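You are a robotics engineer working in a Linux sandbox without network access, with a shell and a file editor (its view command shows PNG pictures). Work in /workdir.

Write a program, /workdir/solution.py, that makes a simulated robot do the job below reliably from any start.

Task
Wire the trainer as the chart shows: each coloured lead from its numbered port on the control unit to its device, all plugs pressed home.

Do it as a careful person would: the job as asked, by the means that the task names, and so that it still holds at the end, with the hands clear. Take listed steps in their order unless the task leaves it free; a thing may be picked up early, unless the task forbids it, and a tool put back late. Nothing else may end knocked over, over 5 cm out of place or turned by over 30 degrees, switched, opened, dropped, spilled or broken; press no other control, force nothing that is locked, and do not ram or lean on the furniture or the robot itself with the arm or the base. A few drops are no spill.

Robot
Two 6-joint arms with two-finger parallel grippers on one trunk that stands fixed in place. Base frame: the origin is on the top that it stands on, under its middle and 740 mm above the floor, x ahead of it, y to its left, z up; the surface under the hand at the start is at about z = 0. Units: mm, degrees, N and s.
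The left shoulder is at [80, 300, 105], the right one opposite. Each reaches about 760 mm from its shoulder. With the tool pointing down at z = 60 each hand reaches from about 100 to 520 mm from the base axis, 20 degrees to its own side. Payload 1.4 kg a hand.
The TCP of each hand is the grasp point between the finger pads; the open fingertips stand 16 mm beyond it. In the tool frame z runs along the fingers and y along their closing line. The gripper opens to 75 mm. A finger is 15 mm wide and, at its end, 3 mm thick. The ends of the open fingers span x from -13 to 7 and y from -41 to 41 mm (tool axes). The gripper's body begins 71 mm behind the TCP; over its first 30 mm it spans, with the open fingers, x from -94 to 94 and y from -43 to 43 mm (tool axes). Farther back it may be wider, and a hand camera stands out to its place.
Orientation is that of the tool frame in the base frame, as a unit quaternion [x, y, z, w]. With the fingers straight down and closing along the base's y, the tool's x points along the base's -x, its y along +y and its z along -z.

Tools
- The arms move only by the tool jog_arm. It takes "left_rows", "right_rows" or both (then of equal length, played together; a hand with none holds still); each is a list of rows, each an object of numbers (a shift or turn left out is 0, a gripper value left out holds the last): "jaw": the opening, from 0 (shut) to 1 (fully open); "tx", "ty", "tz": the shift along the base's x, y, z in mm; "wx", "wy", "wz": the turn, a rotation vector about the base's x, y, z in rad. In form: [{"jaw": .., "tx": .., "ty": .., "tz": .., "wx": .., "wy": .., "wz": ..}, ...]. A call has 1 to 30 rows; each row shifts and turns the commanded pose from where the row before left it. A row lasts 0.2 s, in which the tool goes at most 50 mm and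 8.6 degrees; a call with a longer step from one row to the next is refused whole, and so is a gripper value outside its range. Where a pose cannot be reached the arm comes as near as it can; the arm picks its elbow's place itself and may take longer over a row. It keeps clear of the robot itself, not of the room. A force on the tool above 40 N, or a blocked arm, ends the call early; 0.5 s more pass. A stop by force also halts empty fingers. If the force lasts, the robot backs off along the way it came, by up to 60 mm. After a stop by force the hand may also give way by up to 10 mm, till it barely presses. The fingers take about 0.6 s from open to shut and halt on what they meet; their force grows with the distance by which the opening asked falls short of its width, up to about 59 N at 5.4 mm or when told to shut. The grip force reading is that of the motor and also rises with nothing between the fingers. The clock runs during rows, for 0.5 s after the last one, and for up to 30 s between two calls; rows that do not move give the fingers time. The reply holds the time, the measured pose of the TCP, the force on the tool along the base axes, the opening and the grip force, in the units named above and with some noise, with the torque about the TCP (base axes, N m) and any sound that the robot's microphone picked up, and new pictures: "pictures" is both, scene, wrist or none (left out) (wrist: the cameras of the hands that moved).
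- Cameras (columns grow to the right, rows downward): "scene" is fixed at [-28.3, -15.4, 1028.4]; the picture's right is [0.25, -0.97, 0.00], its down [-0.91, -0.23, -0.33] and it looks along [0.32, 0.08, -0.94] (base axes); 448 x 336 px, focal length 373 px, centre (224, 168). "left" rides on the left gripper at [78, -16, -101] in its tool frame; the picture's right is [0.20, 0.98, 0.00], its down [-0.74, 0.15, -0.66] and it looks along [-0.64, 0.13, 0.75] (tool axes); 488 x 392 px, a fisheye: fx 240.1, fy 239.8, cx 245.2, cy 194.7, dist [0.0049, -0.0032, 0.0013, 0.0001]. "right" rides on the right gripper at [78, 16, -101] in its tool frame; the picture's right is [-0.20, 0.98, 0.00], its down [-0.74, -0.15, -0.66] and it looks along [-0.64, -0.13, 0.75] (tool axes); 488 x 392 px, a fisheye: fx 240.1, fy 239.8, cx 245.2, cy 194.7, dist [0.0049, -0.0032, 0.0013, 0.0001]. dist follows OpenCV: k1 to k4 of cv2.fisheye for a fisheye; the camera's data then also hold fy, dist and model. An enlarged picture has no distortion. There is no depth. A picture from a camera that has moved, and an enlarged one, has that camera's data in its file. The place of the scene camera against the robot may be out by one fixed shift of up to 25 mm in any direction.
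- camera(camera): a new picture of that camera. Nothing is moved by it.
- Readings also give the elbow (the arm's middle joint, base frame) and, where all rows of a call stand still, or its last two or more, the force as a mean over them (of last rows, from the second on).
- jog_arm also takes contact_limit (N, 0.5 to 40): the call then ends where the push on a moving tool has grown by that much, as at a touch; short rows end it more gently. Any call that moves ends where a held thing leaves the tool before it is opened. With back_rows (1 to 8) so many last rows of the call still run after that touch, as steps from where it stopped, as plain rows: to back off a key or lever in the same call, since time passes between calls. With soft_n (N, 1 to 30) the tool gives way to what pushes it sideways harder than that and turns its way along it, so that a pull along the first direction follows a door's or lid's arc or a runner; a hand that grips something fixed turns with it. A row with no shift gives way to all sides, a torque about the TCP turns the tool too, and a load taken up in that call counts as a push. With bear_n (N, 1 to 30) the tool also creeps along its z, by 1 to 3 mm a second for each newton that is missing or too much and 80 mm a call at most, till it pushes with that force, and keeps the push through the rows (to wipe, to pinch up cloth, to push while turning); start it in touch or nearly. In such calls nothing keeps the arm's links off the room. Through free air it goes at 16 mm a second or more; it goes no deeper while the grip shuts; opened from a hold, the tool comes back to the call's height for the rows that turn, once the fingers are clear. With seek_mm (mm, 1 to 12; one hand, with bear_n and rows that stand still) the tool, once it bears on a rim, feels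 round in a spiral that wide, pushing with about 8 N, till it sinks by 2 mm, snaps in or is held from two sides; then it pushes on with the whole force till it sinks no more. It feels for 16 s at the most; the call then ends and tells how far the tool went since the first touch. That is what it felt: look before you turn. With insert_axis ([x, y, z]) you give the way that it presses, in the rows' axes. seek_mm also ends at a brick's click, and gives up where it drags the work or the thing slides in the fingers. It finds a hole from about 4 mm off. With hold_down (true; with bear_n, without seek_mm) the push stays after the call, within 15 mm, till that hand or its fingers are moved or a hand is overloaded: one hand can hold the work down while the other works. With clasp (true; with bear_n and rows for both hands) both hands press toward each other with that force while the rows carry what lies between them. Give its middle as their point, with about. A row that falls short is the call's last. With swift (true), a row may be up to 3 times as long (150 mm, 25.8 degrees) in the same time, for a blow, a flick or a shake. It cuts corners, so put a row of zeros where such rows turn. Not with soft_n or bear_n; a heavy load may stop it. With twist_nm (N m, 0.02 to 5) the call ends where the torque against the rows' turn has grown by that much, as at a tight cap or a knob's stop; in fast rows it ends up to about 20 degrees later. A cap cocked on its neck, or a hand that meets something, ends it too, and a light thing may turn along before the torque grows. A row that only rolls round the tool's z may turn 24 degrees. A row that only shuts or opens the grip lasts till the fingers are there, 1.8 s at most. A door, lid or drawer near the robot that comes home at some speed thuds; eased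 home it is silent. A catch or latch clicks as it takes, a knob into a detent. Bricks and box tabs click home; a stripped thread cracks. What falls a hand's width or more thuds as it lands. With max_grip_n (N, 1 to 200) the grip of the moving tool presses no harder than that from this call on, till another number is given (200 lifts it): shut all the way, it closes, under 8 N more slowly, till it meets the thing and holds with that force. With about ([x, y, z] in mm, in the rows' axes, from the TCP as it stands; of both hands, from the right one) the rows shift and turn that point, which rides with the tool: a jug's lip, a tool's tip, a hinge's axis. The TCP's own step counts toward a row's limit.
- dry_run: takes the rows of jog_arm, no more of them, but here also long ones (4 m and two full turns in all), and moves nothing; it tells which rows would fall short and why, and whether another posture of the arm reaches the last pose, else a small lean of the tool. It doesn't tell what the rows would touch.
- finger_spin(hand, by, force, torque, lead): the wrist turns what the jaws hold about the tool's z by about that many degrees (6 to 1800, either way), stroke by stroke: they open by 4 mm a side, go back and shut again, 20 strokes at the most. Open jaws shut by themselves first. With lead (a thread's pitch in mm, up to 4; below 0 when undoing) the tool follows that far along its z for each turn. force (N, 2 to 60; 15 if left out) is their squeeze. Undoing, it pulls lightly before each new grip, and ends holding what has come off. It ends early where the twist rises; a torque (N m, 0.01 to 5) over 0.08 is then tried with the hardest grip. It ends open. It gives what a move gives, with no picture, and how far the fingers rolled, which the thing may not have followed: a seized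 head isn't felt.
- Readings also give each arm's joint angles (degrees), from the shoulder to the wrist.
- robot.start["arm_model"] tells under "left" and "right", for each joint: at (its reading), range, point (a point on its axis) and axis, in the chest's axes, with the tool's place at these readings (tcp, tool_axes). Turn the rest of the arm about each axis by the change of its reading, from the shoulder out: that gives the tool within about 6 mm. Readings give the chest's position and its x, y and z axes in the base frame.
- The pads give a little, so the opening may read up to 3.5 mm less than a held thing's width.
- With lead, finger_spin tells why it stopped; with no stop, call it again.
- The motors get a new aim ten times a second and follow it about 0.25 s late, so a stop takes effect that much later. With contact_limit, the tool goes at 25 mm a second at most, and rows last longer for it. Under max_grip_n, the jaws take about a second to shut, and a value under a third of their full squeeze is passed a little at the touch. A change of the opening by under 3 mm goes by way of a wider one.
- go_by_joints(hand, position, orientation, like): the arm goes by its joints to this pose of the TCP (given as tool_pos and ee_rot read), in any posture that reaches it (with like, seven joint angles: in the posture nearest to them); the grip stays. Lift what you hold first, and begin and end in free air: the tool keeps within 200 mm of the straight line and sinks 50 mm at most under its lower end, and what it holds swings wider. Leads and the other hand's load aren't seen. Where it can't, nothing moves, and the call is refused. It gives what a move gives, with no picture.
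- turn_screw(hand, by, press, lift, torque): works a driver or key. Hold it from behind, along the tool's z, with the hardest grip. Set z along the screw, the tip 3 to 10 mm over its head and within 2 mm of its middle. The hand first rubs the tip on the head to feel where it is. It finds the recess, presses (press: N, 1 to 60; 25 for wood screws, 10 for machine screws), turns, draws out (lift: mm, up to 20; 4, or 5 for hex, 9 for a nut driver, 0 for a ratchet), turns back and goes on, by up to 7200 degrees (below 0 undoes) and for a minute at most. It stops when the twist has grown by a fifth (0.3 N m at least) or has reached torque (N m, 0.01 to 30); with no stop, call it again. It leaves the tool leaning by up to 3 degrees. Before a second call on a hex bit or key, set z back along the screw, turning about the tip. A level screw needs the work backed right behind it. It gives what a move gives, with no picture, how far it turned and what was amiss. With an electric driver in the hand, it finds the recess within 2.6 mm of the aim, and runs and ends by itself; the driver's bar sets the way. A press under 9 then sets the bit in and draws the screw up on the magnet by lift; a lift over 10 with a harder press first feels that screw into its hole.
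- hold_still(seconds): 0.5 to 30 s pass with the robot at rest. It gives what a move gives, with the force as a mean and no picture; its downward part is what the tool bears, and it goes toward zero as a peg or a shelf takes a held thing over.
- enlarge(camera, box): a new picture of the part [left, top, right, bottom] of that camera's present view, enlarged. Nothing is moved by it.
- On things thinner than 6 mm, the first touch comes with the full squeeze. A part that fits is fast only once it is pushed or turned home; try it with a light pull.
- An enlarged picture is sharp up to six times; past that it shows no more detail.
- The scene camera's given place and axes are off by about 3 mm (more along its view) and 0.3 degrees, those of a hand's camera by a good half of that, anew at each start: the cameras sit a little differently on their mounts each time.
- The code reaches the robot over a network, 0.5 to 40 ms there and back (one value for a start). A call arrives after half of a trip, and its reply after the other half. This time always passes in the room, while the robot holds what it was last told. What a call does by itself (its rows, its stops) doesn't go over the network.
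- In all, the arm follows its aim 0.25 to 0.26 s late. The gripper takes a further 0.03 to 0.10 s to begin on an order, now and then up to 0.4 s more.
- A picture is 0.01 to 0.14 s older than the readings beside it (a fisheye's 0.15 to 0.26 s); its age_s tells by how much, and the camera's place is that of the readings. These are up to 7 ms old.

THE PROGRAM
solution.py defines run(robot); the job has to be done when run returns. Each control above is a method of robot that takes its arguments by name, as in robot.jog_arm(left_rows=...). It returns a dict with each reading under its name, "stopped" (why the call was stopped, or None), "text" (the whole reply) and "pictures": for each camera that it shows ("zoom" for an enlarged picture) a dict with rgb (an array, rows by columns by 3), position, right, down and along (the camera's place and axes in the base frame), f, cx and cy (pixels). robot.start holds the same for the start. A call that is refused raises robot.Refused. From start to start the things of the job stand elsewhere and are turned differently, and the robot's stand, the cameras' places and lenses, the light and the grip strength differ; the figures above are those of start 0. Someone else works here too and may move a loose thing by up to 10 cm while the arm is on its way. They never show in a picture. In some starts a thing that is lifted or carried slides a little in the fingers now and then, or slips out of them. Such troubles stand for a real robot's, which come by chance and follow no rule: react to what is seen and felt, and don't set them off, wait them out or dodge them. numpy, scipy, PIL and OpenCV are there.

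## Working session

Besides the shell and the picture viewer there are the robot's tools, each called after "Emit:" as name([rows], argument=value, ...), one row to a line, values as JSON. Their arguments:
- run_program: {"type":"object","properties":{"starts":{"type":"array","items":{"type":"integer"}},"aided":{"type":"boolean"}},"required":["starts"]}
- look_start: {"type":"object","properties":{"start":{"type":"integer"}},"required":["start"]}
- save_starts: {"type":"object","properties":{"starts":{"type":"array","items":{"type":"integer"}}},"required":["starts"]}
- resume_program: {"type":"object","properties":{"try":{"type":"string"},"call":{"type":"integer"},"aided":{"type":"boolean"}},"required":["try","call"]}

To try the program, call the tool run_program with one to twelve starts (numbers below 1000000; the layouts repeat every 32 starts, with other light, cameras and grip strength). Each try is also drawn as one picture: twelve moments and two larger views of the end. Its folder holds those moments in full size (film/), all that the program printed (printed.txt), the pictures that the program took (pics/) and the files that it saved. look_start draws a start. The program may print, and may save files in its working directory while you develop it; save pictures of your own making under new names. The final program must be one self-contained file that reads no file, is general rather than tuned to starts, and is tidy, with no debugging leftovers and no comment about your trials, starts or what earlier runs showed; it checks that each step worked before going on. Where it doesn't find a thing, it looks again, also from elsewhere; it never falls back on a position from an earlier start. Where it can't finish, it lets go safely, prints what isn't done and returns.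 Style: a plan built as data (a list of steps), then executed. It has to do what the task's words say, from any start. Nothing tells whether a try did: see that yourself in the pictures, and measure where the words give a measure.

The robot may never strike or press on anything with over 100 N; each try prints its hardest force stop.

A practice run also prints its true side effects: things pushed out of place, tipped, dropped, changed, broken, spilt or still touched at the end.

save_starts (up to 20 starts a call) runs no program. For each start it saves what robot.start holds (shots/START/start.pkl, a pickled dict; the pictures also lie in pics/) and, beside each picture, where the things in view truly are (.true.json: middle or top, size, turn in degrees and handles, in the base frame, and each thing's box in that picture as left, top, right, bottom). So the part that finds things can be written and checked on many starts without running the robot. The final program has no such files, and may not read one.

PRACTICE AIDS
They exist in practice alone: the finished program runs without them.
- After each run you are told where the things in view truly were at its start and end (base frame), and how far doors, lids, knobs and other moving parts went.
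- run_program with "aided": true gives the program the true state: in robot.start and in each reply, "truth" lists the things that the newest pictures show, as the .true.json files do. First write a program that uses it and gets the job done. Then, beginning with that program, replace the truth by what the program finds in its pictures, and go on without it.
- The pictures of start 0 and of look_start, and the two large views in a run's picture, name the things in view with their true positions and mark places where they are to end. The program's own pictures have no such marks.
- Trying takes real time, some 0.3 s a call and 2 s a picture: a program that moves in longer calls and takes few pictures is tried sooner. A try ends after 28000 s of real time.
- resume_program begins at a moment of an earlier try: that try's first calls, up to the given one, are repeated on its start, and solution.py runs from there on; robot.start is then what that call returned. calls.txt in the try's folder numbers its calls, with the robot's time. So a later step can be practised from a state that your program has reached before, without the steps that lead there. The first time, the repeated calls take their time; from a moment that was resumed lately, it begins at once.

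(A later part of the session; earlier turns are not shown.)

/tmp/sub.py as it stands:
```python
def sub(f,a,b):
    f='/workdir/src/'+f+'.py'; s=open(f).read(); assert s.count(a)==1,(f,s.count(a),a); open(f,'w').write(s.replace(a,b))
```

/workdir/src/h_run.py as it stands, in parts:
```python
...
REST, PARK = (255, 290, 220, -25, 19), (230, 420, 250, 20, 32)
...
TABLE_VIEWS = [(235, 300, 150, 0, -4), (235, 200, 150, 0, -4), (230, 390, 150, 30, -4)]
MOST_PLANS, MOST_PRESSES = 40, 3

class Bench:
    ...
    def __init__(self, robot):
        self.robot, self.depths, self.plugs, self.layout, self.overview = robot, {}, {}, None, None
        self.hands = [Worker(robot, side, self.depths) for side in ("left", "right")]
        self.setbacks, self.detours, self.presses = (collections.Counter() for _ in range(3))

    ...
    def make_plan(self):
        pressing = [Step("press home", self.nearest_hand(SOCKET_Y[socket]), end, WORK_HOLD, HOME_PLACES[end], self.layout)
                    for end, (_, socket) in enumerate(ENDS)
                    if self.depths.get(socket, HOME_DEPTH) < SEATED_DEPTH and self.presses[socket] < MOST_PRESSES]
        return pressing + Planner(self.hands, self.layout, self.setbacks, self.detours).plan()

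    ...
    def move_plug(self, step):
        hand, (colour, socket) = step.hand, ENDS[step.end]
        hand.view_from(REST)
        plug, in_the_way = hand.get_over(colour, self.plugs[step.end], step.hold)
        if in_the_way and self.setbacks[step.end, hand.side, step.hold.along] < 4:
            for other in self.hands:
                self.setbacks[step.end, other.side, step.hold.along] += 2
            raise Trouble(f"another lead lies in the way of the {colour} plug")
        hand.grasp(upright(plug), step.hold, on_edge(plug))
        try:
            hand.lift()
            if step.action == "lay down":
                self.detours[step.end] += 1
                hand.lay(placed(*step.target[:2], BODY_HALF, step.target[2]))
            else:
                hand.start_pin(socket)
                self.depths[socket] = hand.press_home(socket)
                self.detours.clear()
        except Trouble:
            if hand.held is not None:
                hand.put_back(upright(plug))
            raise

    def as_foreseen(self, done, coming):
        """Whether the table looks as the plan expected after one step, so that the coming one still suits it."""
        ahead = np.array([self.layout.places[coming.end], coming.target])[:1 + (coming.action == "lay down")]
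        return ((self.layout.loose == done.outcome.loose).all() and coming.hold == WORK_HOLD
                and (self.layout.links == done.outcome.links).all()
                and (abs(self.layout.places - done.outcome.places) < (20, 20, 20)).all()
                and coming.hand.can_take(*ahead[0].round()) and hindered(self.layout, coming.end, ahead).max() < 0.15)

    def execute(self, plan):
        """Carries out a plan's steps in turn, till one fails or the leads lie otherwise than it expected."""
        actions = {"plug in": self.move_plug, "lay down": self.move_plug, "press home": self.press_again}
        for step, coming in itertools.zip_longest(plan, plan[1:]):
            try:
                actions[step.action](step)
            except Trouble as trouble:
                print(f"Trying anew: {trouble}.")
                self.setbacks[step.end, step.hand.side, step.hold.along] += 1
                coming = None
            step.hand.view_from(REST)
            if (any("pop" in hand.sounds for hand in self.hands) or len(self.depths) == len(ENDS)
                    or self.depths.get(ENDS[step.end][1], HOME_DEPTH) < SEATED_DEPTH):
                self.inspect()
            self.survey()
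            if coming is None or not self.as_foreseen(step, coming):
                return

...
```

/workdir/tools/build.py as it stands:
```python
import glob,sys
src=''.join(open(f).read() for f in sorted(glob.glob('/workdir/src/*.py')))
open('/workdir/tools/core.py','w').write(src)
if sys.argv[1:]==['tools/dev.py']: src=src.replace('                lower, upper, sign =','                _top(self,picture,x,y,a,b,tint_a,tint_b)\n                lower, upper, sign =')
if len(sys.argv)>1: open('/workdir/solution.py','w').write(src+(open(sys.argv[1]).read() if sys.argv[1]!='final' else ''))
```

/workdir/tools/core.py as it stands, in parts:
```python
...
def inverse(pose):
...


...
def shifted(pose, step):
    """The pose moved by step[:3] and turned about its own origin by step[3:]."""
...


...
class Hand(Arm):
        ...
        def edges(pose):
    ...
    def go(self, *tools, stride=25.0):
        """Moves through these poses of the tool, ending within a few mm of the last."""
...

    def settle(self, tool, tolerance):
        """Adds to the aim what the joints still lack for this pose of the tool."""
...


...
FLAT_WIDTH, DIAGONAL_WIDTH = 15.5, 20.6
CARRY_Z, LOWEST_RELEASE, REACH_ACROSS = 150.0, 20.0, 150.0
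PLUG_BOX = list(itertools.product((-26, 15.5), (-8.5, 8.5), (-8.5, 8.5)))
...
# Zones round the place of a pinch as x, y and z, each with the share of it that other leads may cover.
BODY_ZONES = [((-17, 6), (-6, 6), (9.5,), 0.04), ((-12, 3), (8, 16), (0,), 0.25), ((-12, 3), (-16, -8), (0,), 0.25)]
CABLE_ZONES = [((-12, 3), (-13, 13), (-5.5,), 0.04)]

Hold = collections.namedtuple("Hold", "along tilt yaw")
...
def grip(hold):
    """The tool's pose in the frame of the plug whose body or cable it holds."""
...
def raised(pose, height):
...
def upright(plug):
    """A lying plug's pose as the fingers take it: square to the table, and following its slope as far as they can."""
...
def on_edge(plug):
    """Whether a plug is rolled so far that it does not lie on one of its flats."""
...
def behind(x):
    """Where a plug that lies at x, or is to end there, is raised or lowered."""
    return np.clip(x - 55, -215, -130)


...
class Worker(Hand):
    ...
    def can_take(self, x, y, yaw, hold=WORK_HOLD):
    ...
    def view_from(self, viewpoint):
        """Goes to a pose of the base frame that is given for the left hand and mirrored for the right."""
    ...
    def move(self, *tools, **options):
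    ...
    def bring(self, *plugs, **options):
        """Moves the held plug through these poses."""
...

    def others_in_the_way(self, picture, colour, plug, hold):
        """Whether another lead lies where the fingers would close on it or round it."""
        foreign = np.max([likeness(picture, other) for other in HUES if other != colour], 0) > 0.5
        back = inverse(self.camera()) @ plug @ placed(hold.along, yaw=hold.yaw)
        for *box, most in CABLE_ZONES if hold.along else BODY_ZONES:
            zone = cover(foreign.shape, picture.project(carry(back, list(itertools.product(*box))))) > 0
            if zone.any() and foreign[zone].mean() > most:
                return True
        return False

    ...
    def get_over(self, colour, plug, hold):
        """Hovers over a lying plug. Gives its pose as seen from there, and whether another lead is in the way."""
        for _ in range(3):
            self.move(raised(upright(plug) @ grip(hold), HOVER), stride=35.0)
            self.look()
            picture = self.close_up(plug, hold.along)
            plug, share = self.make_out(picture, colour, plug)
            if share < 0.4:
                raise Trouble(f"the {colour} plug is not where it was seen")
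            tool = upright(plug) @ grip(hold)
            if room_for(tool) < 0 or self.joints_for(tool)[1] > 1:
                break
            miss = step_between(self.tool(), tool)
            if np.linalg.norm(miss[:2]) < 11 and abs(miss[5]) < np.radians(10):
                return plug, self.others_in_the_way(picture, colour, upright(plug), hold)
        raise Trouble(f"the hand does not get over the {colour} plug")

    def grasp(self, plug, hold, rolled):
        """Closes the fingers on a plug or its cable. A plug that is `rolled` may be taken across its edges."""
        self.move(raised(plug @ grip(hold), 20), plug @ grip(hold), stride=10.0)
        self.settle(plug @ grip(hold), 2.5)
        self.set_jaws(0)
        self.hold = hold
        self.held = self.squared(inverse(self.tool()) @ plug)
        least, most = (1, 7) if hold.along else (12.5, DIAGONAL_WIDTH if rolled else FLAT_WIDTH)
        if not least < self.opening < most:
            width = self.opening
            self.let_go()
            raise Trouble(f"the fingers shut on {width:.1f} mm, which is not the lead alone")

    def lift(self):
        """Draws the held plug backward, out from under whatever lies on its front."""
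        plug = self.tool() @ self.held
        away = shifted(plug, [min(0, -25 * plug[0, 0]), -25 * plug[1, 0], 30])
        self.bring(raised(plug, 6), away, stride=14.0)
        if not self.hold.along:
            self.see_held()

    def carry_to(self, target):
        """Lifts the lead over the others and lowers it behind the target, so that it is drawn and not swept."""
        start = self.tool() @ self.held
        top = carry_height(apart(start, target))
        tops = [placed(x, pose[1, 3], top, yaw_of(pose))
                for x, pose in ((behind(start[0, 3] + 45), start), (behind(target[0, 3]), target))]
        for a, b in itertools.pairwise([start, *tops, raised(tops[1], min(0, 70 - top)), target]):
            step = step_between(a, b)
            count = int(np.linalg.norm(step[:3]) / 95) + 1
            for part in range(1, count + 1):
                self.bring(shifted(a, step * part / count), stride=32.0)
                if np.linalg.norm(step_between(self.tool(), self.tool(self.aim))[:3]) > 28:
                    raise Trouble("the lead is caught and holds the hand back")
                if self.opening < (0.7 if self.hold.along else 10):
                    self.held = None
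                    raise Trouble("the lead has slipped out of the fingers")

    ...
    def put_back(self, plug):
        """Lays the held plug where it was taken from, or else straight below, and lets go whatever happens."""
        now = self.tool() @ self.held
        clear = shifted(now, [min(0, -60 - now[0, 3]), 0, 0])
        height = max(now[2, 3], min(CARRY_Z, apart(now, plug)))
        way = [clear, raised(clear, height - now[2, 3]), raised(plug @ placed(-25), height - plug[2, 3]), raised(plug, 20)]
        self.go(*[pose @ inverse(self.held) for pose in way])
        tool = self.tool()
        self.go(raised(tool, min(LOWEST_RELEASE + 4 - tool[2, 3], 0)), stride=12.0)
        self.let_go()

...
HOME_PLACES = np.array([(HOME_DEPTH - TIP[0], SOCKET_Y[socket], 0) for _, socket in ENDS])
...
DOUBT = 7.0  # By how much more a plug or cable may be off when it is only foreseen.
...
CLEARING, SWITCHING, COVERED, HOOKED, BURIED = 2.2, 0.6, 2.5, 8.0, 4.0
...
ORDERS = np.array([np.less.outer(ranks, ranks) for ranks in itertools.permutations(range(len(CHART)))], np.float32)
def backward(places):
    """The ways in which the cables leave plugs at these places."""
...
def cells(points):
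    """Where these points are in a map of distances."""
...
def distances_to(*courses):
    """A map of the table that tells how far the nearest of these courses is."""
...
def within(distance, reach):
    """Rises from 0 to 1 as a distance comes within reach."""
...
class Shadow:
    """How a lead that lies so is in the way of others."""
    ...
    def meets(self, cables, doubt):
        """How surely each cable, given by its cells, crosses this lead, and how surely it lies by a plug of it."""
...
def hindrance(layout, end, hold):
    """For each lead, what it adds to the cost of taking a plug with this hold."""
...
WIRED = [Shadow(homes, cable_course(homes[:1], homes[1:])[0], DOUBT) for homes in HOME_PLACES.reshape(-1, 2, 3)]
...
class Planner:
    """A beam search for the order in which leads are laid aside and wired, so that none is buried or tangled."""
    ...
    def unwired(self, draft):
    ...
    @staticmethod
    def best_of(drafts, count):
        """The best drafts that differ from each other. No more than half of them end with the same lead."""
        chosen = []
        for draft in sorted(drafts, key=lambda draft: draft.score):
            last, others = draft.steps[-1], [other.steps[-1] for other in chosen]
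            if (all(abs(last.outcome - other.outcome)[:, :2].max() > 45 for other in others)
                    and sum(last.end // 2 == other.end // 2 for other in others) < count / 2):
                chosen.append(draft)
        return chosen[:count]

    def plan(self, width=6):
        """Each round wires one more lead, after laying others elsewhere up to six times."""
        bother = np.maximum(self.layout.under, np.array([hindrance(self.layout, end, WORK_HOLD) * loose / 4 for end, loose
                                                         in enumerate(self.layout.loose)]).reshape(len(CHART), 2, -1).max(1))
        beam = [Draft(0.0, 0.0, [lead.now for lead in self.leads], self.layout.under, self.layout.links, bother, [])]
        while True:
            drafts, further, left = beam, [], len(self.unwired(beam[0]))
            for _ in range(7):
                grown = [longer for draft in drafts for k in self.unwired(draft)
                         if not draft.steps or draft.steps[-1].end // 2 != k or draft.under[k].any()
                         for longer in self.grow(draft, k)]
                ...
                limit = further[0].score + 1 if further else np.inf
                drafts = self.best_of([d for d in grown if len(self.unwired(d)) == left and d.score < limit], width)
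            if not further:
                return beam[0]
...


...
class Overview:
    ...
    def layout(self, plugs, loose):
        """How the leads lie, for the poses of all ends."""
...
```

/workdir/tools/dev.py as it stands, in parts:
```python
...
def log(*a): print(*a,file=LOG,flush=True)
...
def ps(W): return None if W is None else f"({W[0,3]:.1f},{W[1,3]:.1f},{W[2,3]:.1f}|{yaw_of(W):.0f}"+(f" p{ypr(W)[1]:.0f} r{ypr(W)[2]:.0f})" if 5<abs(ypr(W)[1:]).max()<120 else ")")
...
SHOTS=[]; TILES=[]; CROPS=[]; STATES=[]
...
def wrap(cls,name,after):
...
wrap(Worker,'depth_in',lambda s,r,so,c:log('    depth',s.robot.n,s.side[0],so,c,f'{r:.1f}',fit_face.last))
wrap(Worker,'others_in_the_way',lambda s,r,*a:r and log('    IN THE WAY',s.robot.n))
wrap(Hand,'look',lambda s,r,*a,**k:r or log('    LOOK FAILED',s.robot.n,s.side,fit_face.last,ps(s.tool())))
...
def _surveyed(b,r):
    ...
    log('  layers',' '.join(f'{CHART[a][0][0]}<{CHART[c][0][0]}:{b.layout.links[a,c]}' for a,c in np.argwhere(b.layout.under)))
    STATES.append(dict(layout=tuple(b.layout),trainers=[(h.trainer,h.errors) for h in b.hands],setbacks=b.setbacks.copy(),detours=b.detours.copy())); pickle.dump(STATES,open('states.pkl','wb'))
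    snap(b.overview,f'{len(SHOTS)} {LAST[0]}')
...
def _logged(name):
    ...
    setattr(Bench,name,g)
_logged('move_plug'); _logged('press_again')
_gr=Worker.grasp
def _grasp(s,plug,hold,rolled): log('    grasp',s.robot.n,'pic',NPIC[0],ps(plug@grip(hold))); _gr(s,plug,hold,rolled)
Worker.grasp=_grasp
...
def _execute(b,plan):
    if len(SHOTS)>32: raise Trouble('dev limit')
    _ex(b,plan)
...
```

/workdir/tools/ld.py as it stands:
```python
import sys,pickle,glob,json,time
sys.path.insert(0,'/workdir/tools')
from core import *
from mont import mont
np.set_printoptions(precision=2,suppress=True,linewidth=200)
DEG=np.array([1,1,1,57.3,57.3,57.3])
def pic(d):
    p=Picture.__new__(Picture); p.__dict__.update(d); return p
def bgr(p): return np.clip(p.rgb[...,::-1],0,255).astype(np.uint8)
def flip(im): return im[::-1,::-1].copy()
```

View /workdir/view/a.png

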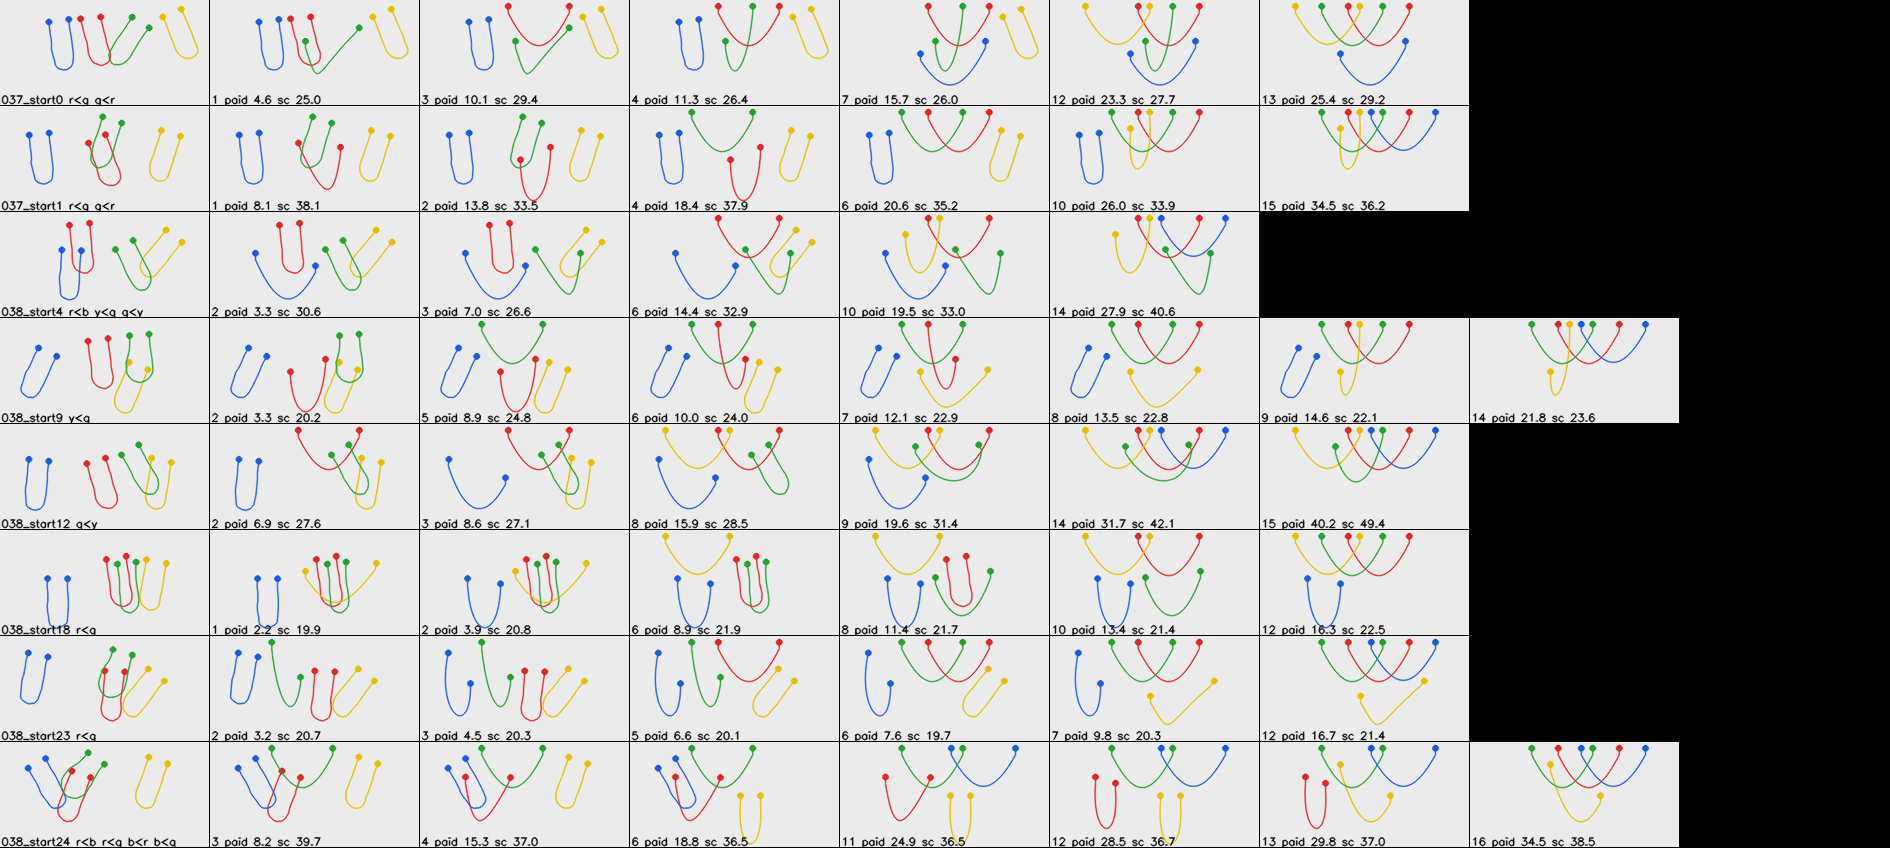

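```bash
cd /workdir && python3 - <<'E'
import sys; sys.path.insert(0,'/tmp')
from sub import sub
sub('g_plan','CLEARING, SWITCHING, COVERED, HOOKED, BURIED = 2.2, 0.6, 2.5, 8.0, 4.0','SWITCHING, HALF_WIRED, COVERING, COVERED, CLEARING, HOOKED, BURYING = 0.6, 2.5, 1.0, 3.0, 3.5, 9.0, 10.0')
sub('g_plan','''            buried = draft.bother[k, mine] * (not lead.loose[draft.lies[mine]].all())
            if k in self.unwired(draft):
                costs += BURIED * np.maximum(bother[:, k, mine] * ~lead.loose[lies].all(1) - buried, 0)
''','''            if k in self.unwired(draft):
                costs += bother[:, k, mine] * np.where(lead.loose[lies].all(1), COVERING, BURYING)
''')
sub('g_plan','+ BURIED * (bother','+ HOOKED / 2 * (bother')
sub('g_plan','''        costs += SWITCHING * (not draft.steps and mine != self.busy)
''','''        costs += SWITCHING * (not draft.steps and mine != self.busy)
        costs += HALF_WIRED * (lead.loose[lies].sum(1) == 1) * (not draft.under[mine].any())
''')
E
python3 tools/build.py && cd tools && OMP_NUM_THREADS=1 python3 t_new.py 037_start0 037_start1 038_start4 038_start9 038_start12 038_start18 038_start23 038_start24 | cut -c1-150
```

```text
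037_start0 n17 c37.4 t4+7 g188 L:br(-205,120) L:bl(-130,280) R:gl(-205,20) R:rMO L:r1 R:g4 L:gCO R:yl(-80,-100) L:br(-80,0) R:yr(-155,-180) L:yl(-80,1
037_start1 n18 c48.7 t5+6 g192 R:rr(-155,-100) R:rl(-205,20) L:br(-155,220) R:g4 L:gCO R:r1 R:rMO R:yl(-205,-120) L:br(-80,100) L:bl(-155,180) R:br(-8
038_start4 n20 c56.0 t4+5 g196 L:bl(-155,240) L:br(-205,0) R:gr(-155,-220) L:rl(-205,160) L:rr(-205,80) R:yl(-80,-80) R:yr(-80,-160) L:yl(-80,100) R:y
038_start9 n16 c30.8 t4+6 g190 L:rr(-155,-40) L:rl(-205,100) L:gl(-80,40) R:g4 L:gCO L:rl(-80,80) L:yl(-230,100) L:r1 R:rMO L:y2 L:br(-105,80) L:bl(-1
038_start12 n20 c31.5 t4+5 g135 R:rr(-180,-40) L:rl(-155,160) R:yr(-130,-320) R:yl(-155,-240) R:gl(-80,20) R:g4 L:gCO L:r1 R:rMO L:br(-80,100) R:yl(-2
038_start18 n17 c24.7 t4+6 g119 L:gl(-180,100) R:gr(-205,20) R:yl(-155,-160) R:rMO L:r1 L:g4 L:gCO L:br(-230,-20) R:yl(-80,-100) R:yr(-155,-180) L:yl(
038_start23 n17 c23.2 t4+3 g103 R:gl(-80,140) R:gr(-155,60) L:br(-180,220) R:rMO R:r1 L:gCO R:g4 R:yl(-230,20) L:br(-80,100) L:bl(-155,180) R:br(-80,-
038_start24 n24 c39.0 t4+6 g201 R:gr(-155,-60) L:gl(-80,20)(-42, 35, 0) L:rl(-130,240) R:yl(-205,-120) R:yr(-155,-240) L:gl(-180,20) R:gr(-205,-60) R:
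```

View /workdir/view/a.png

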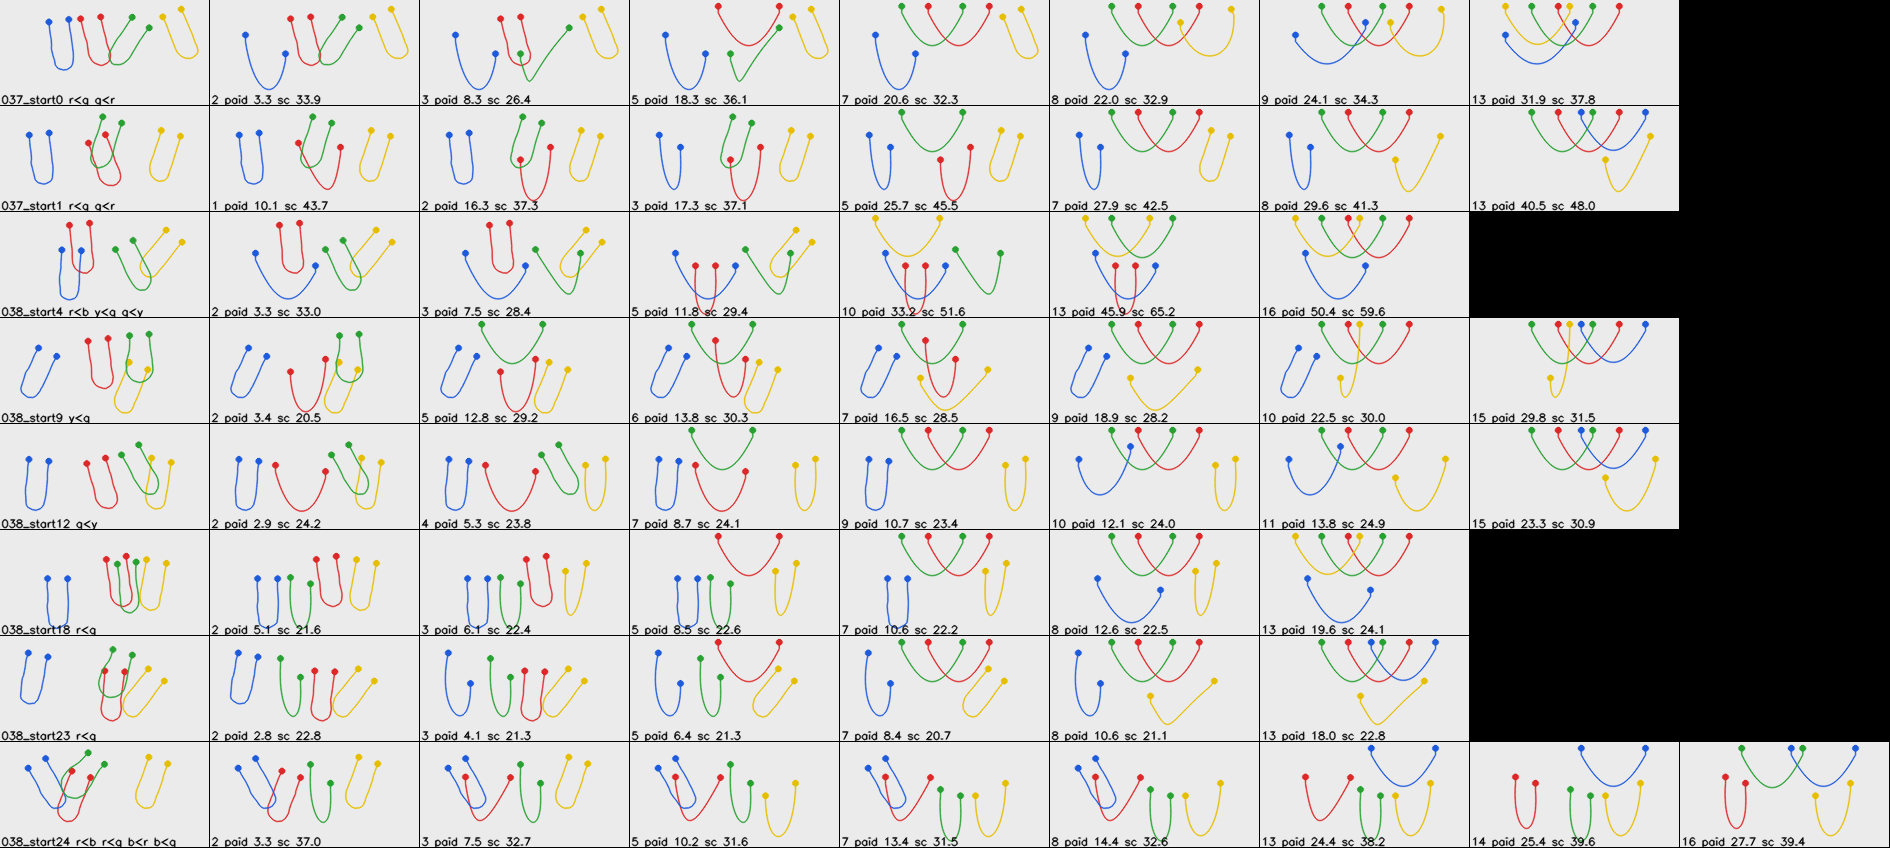

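```bash
cd /workdir && python3 - <<'E'
import sys; sys.path.insert(0,'/tmp')
from sub import sub
sub('g_plan','''        plugs = places[:, None, :2] + backward(places)[:, None] * np.array([[-10], [18]])
        self.to_cable, self.to_plugs = distances_to(cable) - doubt, distances_to(*plugs) - doubt
''','''        self.to_cable, self.to_plugs = distances_to(cable) - doubt, distances_to(*spines(places)) - doubt
''')
sub('g_plan','''def cable_course(a, b):''','''def spines(places):
    """Points along the middle of plugs at these places."""
    return places[..., None, :2] + backward(places)[..., None, :] * np.array([[-10], [4], [18]])


def cable_course(a, b):''')
sub('g_plan','''        self.blocks = np.stack([np.maximum(*wired.meets(self.cells, self.doubt)) * (k != index)
                                for k, wired in enumerate(WIRED)], 1) * self.loose.any(1, keepdims=True)
''','''        to_cable, to_plugs = WIRED[:, self.cells].min(2), WIRED[:, cells(spines(self.plugs))].min((2, 3))
        self.blocks = within(np.minimum(to_cable - 7, to_plugs - 17), DOUBT + self.doubt).T * self.loose.any(1)[:, None]
        self.blocks[:, index] = 0
''')
sub('g_plan','''WIRED = [Shadow(homes, cable_course(homes[:1], homes[1:])[0], DOUBT) for homes in HOME_PLACES.reshape(-1, 2, 3)]''','''WIRED = np.array([distances_to(course) for course in cable_course(HOME_PLACES[::2], HOME_PLACES[1::2])])''')
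sub('g_plan','''        waits = np.maximum(bother, blocks.swapaxes(1, 2)) * loose.any(2)[..., None] * loose.any(2)[:, None]
''','''        waits = np.maximum(bother, BURYING / CLEARING * blocks.swapaxes(1, 2))
        waits *= loose.any(2)[..., None] * loose.any(2)[:, None]
''')
E
python3 tools/build.py && cd tools && OMP_NUM_THREADS=1 python3 t_new.py 037_start0 037_start1 038_start4 038_start9 038_start12 038_start18 038_start23 038_start24 | cut -c1-130
```

```text
037_start0 n19 c29.0 t4+3 g102 L:gl(-130,40) L:br(-105,-40) L:bl(-230,120) R:br(-205,-160) L:rl(-80,260) L:rr(-155,180) R:g4 L:gCO
037_start1 n16 c37.6 t4+4 g121 R:rr(-155,-100) R:rl(-205,-20) L:br(-230,100) R:g4 L:gCO R:yl(-80,-100) R:yr(-80,-180) R:yl(-80,100
038_start4 n23 c48.7 t4+5 g192 R:gr(-155,-220) L:bl(-205,220) L:br(-205,-20) R:yl(-80,-80) R:yr(-105,-160) L:yl(-105,100) R:y2 L:y
038_start9 n18 c22.7 t4+3 g86 R:gr(-80,-340) R:gl(-155,-260) L:yl(-155,120) R:yr(-230,-80) L:r1 L:rMO L:br(-155,60) L:bl(-80,140) 
038_start12 n17 c23.4 t4+3 g79 L:br(-230,100) R:rr(-180,-60) L:rl(-230,20) R:yl(-130,0) R:yr(-130,-120) L:yl(-105,100) R:y2 L:yBE 
038_start18 n17 c23.5 t4+3 g81 R:yr(-180,-240) R:yl(-230,20) R:gr(-230,-160) L:gl(-155,60) R:rMO L:r1 L:br(-80,-20) L:bl(-80,120) 
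038_start23 n17 c23.6 t5+4 g84 R:gl(-80,140) R:gr(-155,60) R:yl(-230,-120) R:rMO R:r1 L:gCO R:g4 L:br(-80,100) L:bl(-155,180) R:br
038_start24 n22 c32.0 t4+4 g121 R:gr(-80,-80) L:gl(-80,0)(-42, 35, 0) L:rl(-130,240) L:bl(-130,380) L:br(-130,300) L:rr(-230,60) L
```

View /workdir/view/a.png

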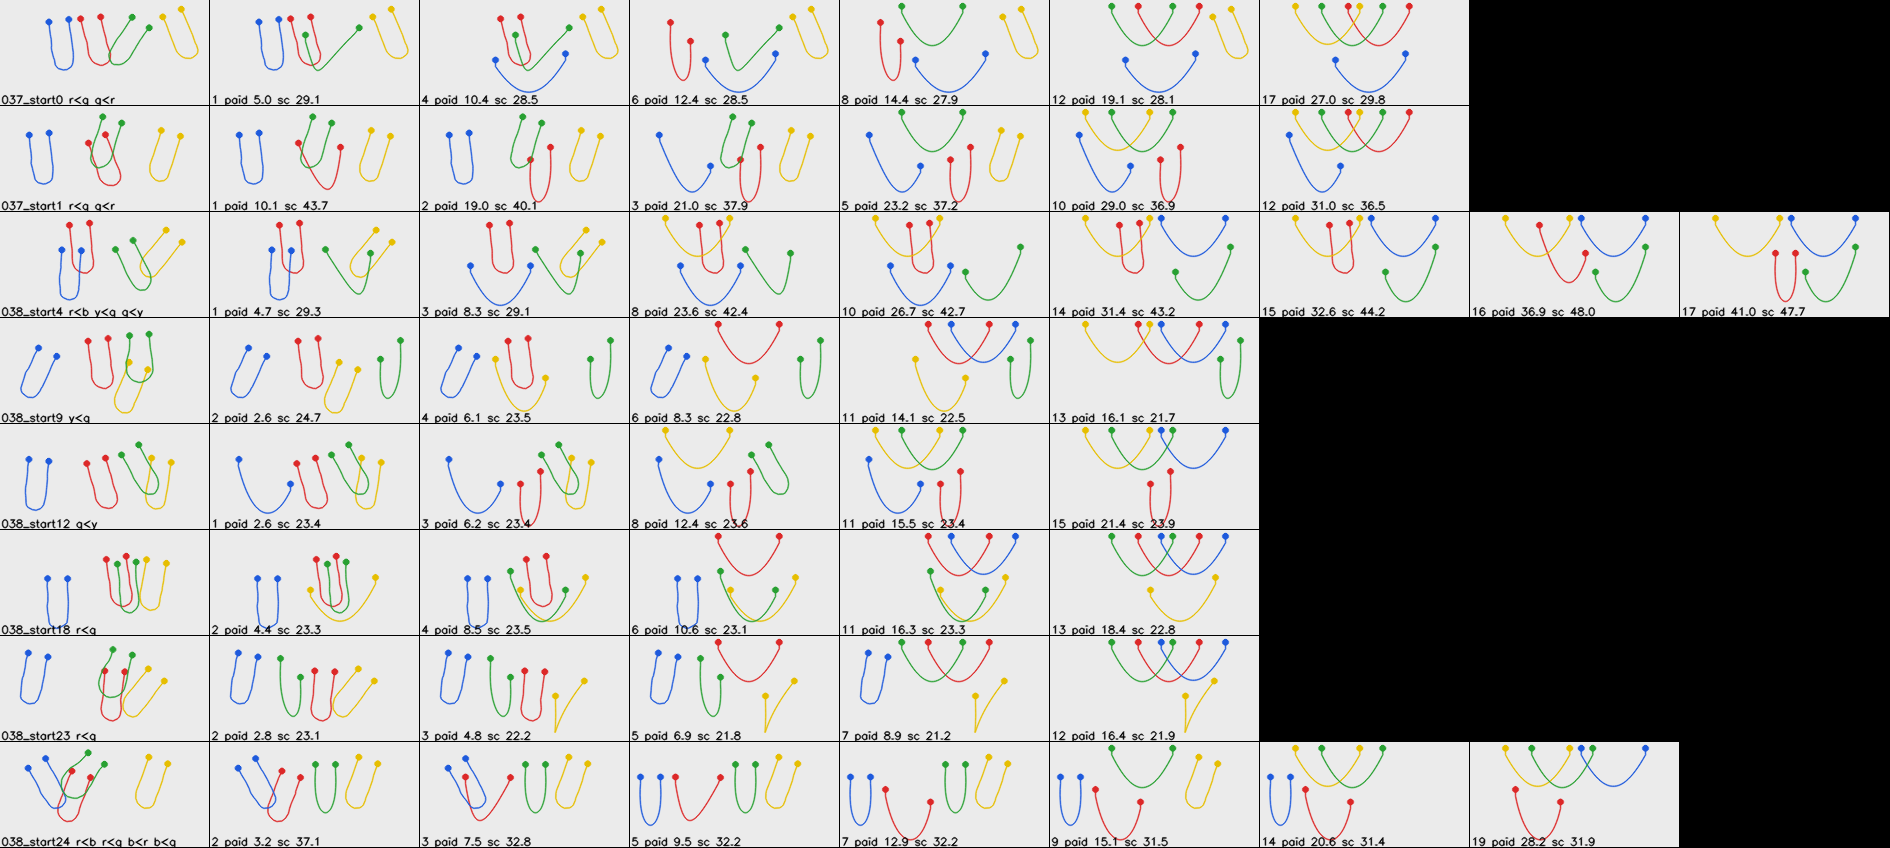

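```bash
cd /workdir && python3 - <<'E'
import sys; sys.path.insert(0,'/tmp')
from sub import sub
sub('g_plan','''        waits = np.maximum(bother, BURYING / CLEARING * blocks.swapaxes(1, 2))
        waits *= loose.any(2)[..., None] * loose.any(2)[:, None]
        cleared = np.minimum(np.float32(waits).transpose(2, 0, 1) @ ORDERS.transpose(2, 1, 0), 1).sum(0).min(1)
        return (self.haste * (sum(lead.to_go[lie] for lead, lie in zip(self.leads, lies)) + CLEARING * cleared)
''','''        waits = np.maximum(self.haste * CLEARING * bother, BURYING * blocks.swapaxes(1, 2))
        waits = np.float32(waits * loose.any(2)[..., None] * loose.any(2)[:, None])
        clearing = np.minimum(waits.transpose(2, 0, 1) @ ORDERS.transpose(2, 1, 0), self.haste * CLEARING).sum(0).min(1)
        return (self.haste * sum(lead.to_go[lie] for lead, lie in zip(self.leads, lies)) + clearing
''')
sub('g_plan','def best_of(drafts, count):','def best_of(drafts, count, greed=0.0):')
sub('g_plan','for draft in sorted(drafts, key=lambda draft: draft.score):','for draft in sorted(drafts, key=lambda draft: draft.score - greed * draft.paid):')
sub('g_plan','and d.score < limit], width)','and d.score < limit], width, 0.4)')
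sub('g_plan','def plan(self, width=6):','def plan(self, width=8):')

sub('f_work','return np.clip(x - 55, -215, -130)','return np.clip(x - 55, -265, -130)')
sub('f_work','self.bring(shifted(a, step * part / count), stride=32.0)','self.bring(shifted(a, step * part / count), stride=CARRY_STRIDE)')
sub('f_work','count = int(np.linalg.norm(step[:3]) / 95) + 1','count = int(np.linalg.norm(step[:3]) / 110) + 1')
sub('f_work','self.go(*[pose @ inverse(self.held) for pose in way])','self.go(*[pose @ inverse(self.held) for pose in way], stride=CARRY_STRIDE)')
sub('f_work','self.bring(raised(plug, 6), away, stride=14.0)','self.bring(raised(plug, 6), away, stride=CARRY_STRIDE)')
sub('f_work','CARRY_Z, LOWEST_RELEASE, REACH_ACROSS = 150.0, 20.0, 150.0','CARRY_Z, CARRY_STRIDE, LOWEST_RELEASE, REACH_ACROSS = 150.0, 13.0, 20.0, 150.0')
sub('f_work','''BODY_ZONES = [((-17, 6), (-6, 6), (9.5,), 0.04), ((-12, 3), (8, 16), (0,), 0.25), ((-12, 3), (-16, -8), (0,), 0.25)]
CABLE_ZONES = [((-12, 3), (-13, 13), (-5.5,), 0.04)]
''','''OVER_BODY = [((-17, 6), (-6, 6), (9.5,), 0.04)]
BESIDE_BODY = [((-17, 6), (8, 18), (-5.5,), 0.1), ((-17, 6), (-18, -8), (-5.5,), 0.1)]
ROUND_CABLE = [((-12, 3), (-13, 13), (-5.5,), 0.04)]
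''')
sub('f_work','''    def others_in_the_way(self, picture, colour, plug, hold):
        """Whether another lead lies where the fingers would close on it or round it."""
''','''    def others_in(self, zones, picture, colour, plug, hold):
        """Whether another lead shows in one of these zones."""
''')
sub('f_work','for *box, most in CABLE_ZONES if hold.along else BODY_ZONES:','for *box, most in zones:')
sub('f_work','''        """Hovers over a lying plug. Gives its pose as seen from there, and whether another lead is in the way."""''',
'''        """Hovers over a lying plug.

        Gives its pose as seen from there, whether another lead is in the fingers' way, and whether one lies beside it.
        """''')
sub('f_work','''                return plug, self.others_in_the_way(picture, colour, upright(plug), hold)''','''                return plug, *[self.others_in(zones, picture, colour, upright(plug), hold)
                               for zones in ((ROUND_CABLE, []) if hold.along else (OVER_BODY, BESIDE_BODY))]''')
sub('f_work','''    def grasp(self, plug, hold, rolled):
        """Closes the fingers on a plug or its cable. A plug that is `rolled` may be taken across its edges."""
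        self.move(raised(plug @ grip(hold), 20), plug @ grip(hold), stride=10.0)
        self.settle(plug @ grip(hold), 2.5)
''','''    def grasp(self, plug, hold, rolled, higher=0.0):
        """Closes the fingers on a plug or its cable. A plug that is `rolled` may be taken across its edges."""
        tool = raised(plug @ grip(hold), higher)
        self.move(raised(tool, 20), tool, stride=10.0)
        self.settle(tool, 2.5)
''')

sub('h_run','''        self.setbacks, self.detours, self.presses = (collections.Counter() for _ in range(3))''','''        self.setbacks, self.presses, self.detours, self.busy = collections.Counter(), collections.Counter(), 0, None''')
sub('h_run','''WORK_HOLD, HOME_PLACES[end], self.layout)
''','''WORK_HOLD, HOME_PLACES[end], self.layout.places)
''')
sub('h_run','''        return pressing + Planner(self.hands, self.layout, self.setbacks, self.detours).plan()''','''        haste = 1 + 0.2 * max(self.detours - 12, 0)
        return pressing or Planner(self.hands, self.layout, self.setbacks, haste, self.busy).plan().steps''')
sub('h_run','plug, in_the_way = hand.get_over(','plug, in_the_way, beside = hand.get_over(')
sub('h_run','hand.grasp(upright(plug), step.hold, on_edge(plug))','hand.grasp(upright(plug), step.hold, on_edge(plug), 3.0 * beside)')
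sub('h_run','self.detours[step.end] += 1','self.detours += 1')
sub('h_run','self.detours.clear()','self.detours = 0')
s=open('src/h_run.py').read()
a=s.index('    def as_foreseen'); b=s.index('    def execute')
s=s[:a]+'''    def as_foreseen(self, done, coming):
        """Whether the coming step goes on with the same lead, which is still free and lies as the plan expected."""
        off = np.linalg.norm((self.layout.places - done.outcome)[:, :2], axis=1)
        return (coming.end // 2 == done.end // 2 and not self.layout.under[coming.end // 2].any()
                and np.delete(off, coming.end).max() < 16 and self.layout.loose[coming.end]
                and coming.hand.can_take(*self.layout.places[coming.end].round().tolist(), coming.hold)
                and hindrance(self.layout, coming.end, coming.hold).sum() < 0.5)

'''+s[b:]
s=s.replace('''                coming = None
            step.hand.view_from(REST)
''','''                coming = None
            self.busy = (coming or step).end // 2
            step.hand.view_from(REST)
''').replace('MOST_PLANS, MOST_PRESSES = 40, 3','MOST_PLANS, MOST_PRESSES = 60, 3')
open('src/h_run.py','w').write(s)
d=open('tools/dev.py').read()
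d=d.replace("wrap(Worker,'others_in_the_way',lambda s,r,*a:r and log('    IN THE WAY',s.robot.n))","wrap(Worker,'others_in',lambda s,r,z,*a:r and log('    BESIDE' if z is BESIDE_BODY else '    IN THE WAY',s.robot.n))")
d=d.replace("detours=b.detours.copy()","detours=b.detours,busy=b.busy")
d=d.replace("def _grasp(s,plug,hold,rolled): log('    grasp',s.robot.n,'pic',NPIC[0],ps(plug@grip(hold))); _gr(s,plug,hold,rolled)","def _grasp(s,plug,hold,rolled,higher=0): log('    grasp',s.robot.n,'pic',NPIC[0],ps(plug@grip(hold))); _gr(s,plug,hold,rolled,higher)")
d=d.replace('len(SHOTS)>32','len(SHOTS)>38')
d=d.replace("_logged('move_plug')","wrap(Planner,'plan',lambda s,r:log(f'  cost {r.paid:.1f}'))\n_logged('move_plug')")
open('tools/dev.py','w').write(d)
E
python3 tools/build.py tools/dev.py && cd tools && OMP_NUM_THREADS=1 python3 t_new.py 038_start4 037_start5 038_start16 037_start19 038_start25 038_start27 038_start30 038_start22 | cut -c1-130; cat sl.sh
```

```text
038_start4 n19 c28.4 t5+5 g157 L:br(-80,0) R:gr(-155,-220) L:rr(-230,-20) L:rl(-205,220) L:br(-230,40) L:bl(-230,120) R:yl(-80,-80
037_start5 n19 c31.0 t5+6 g137 R:gr(-180,-220) R:gl(-205,20) L:bl(-80,320) L:br(-180,240) R:rr(-130,-80) L:r1 R:rMO R:yl(-80,-80) 
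038_start16 n18 c23.9 t5+5 g114 L:rl(-80,300) L:rr(-80,220) L:br(-230,0) L:bl(-230,80) L:gCO R:g4 L:rr(-80,20) L:rl(-80,100) R:rMO
037_start19 n18 c26.8 t5+6 g123 R:gr(-155,-180) R:gl(-180,40) L:br(-130,120) R:rr(-80,-20) L:r1 R:rMO L:br(-230,100) R:yl(-80,-20)
038_start25 n16 c23.5 t5+4 g104 R:yl(-230,-100) L:rl(-180,160) L:rr(-155,-120) L:gCO R:g4 L:r1 R:rMO L:br(-80,100) L:bl(-155,180) 
038_start27 n17 c24.6 t7+5 g124 R:gr(-230,-20) L:gl(-205,160) L:rr(-105,-20) L:r1 R:rMO L:gCO R:g4 R:yl(-230,-40)(0, 0, 0) R:yr(-2
038_start30 n18 c24.4 t5+5 g105 R:gl(-230,0) R:gr(-180,-160) R:rMO L:r1 L:br(-230,80) L:bl(-130,300) R:yl(-80,-20) R:yr(-80,-100) 
038_start22 n19 c24.3 t5+5 g103 L:yl(-205,20) R:yr(-230,-80) R:gr(-155,-280) R:gl(-230,-140) L:rr(-105,-100) L:r1 R:rMO L:br(-105,
#!/bin/bash
# short log: sl.sh RUNDIR
grep -v '^    out\|^    jaws\|^    held\|^    grasp\|^  survey\|^  layers\|^  trainer\|centre\|snap\|^PLAN\|^    depth' /workdir/runs/$1/log.txt | sed 's/ call / c/; s/ t [0-9]* real.*//' | cut -c1-170 | awk '/^STEP/{printf "%s%s %s %s p%s",(NR>1?" | ":""),$2,$3,$4,$6;next}{printf "\n%s\n",$0}' | grep -v '^$'
grep '^    depth' /workdir/runs/$1/log.txt | awk '{printf "%s:%s ",$4,$6}' | cut -c1-300; echo
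```

View /workdir/view/a.png

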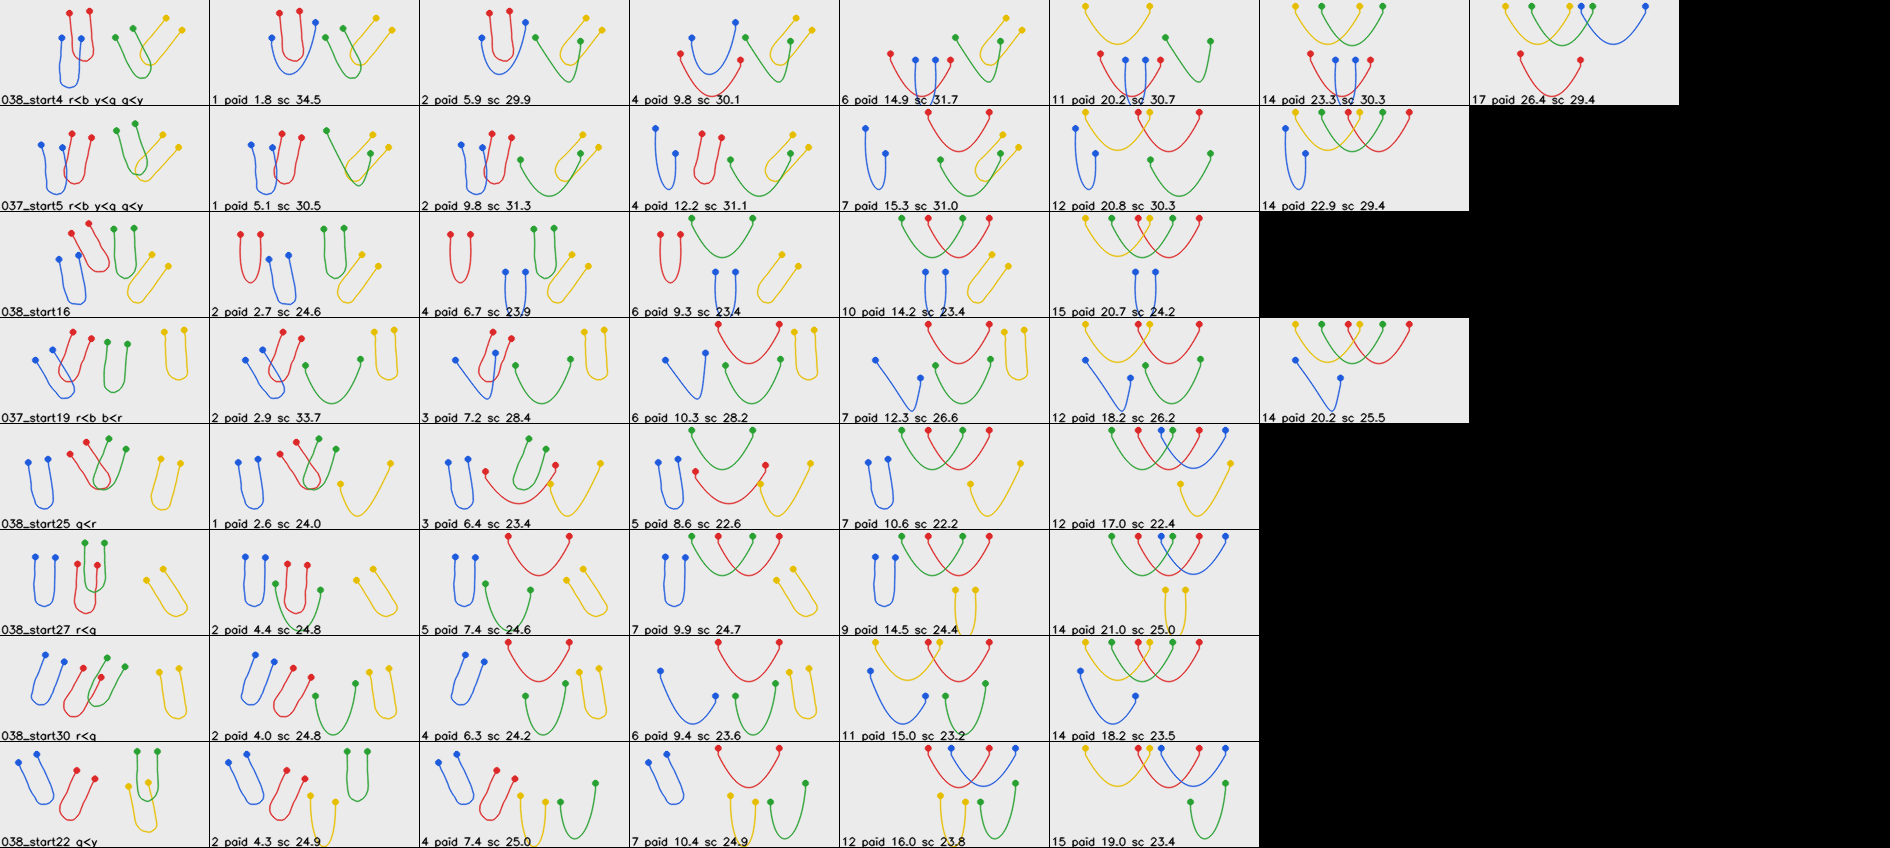

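```bash
cd /workdir && python3 - <<'E'
import sys; sys.path.insert(0,'/tmp')
from sub import sub
sub('g_plan','''        self.dragged = cells(''','''        self.strain += np.maximum(-365 - self.cables[..., 0].min(1, keepdims=True), 0) / 40
        self.dragged = cells(''')
E
python3 tools/build.py tools/dev.py && cp -r src src_039
```

```text
(no output)
```

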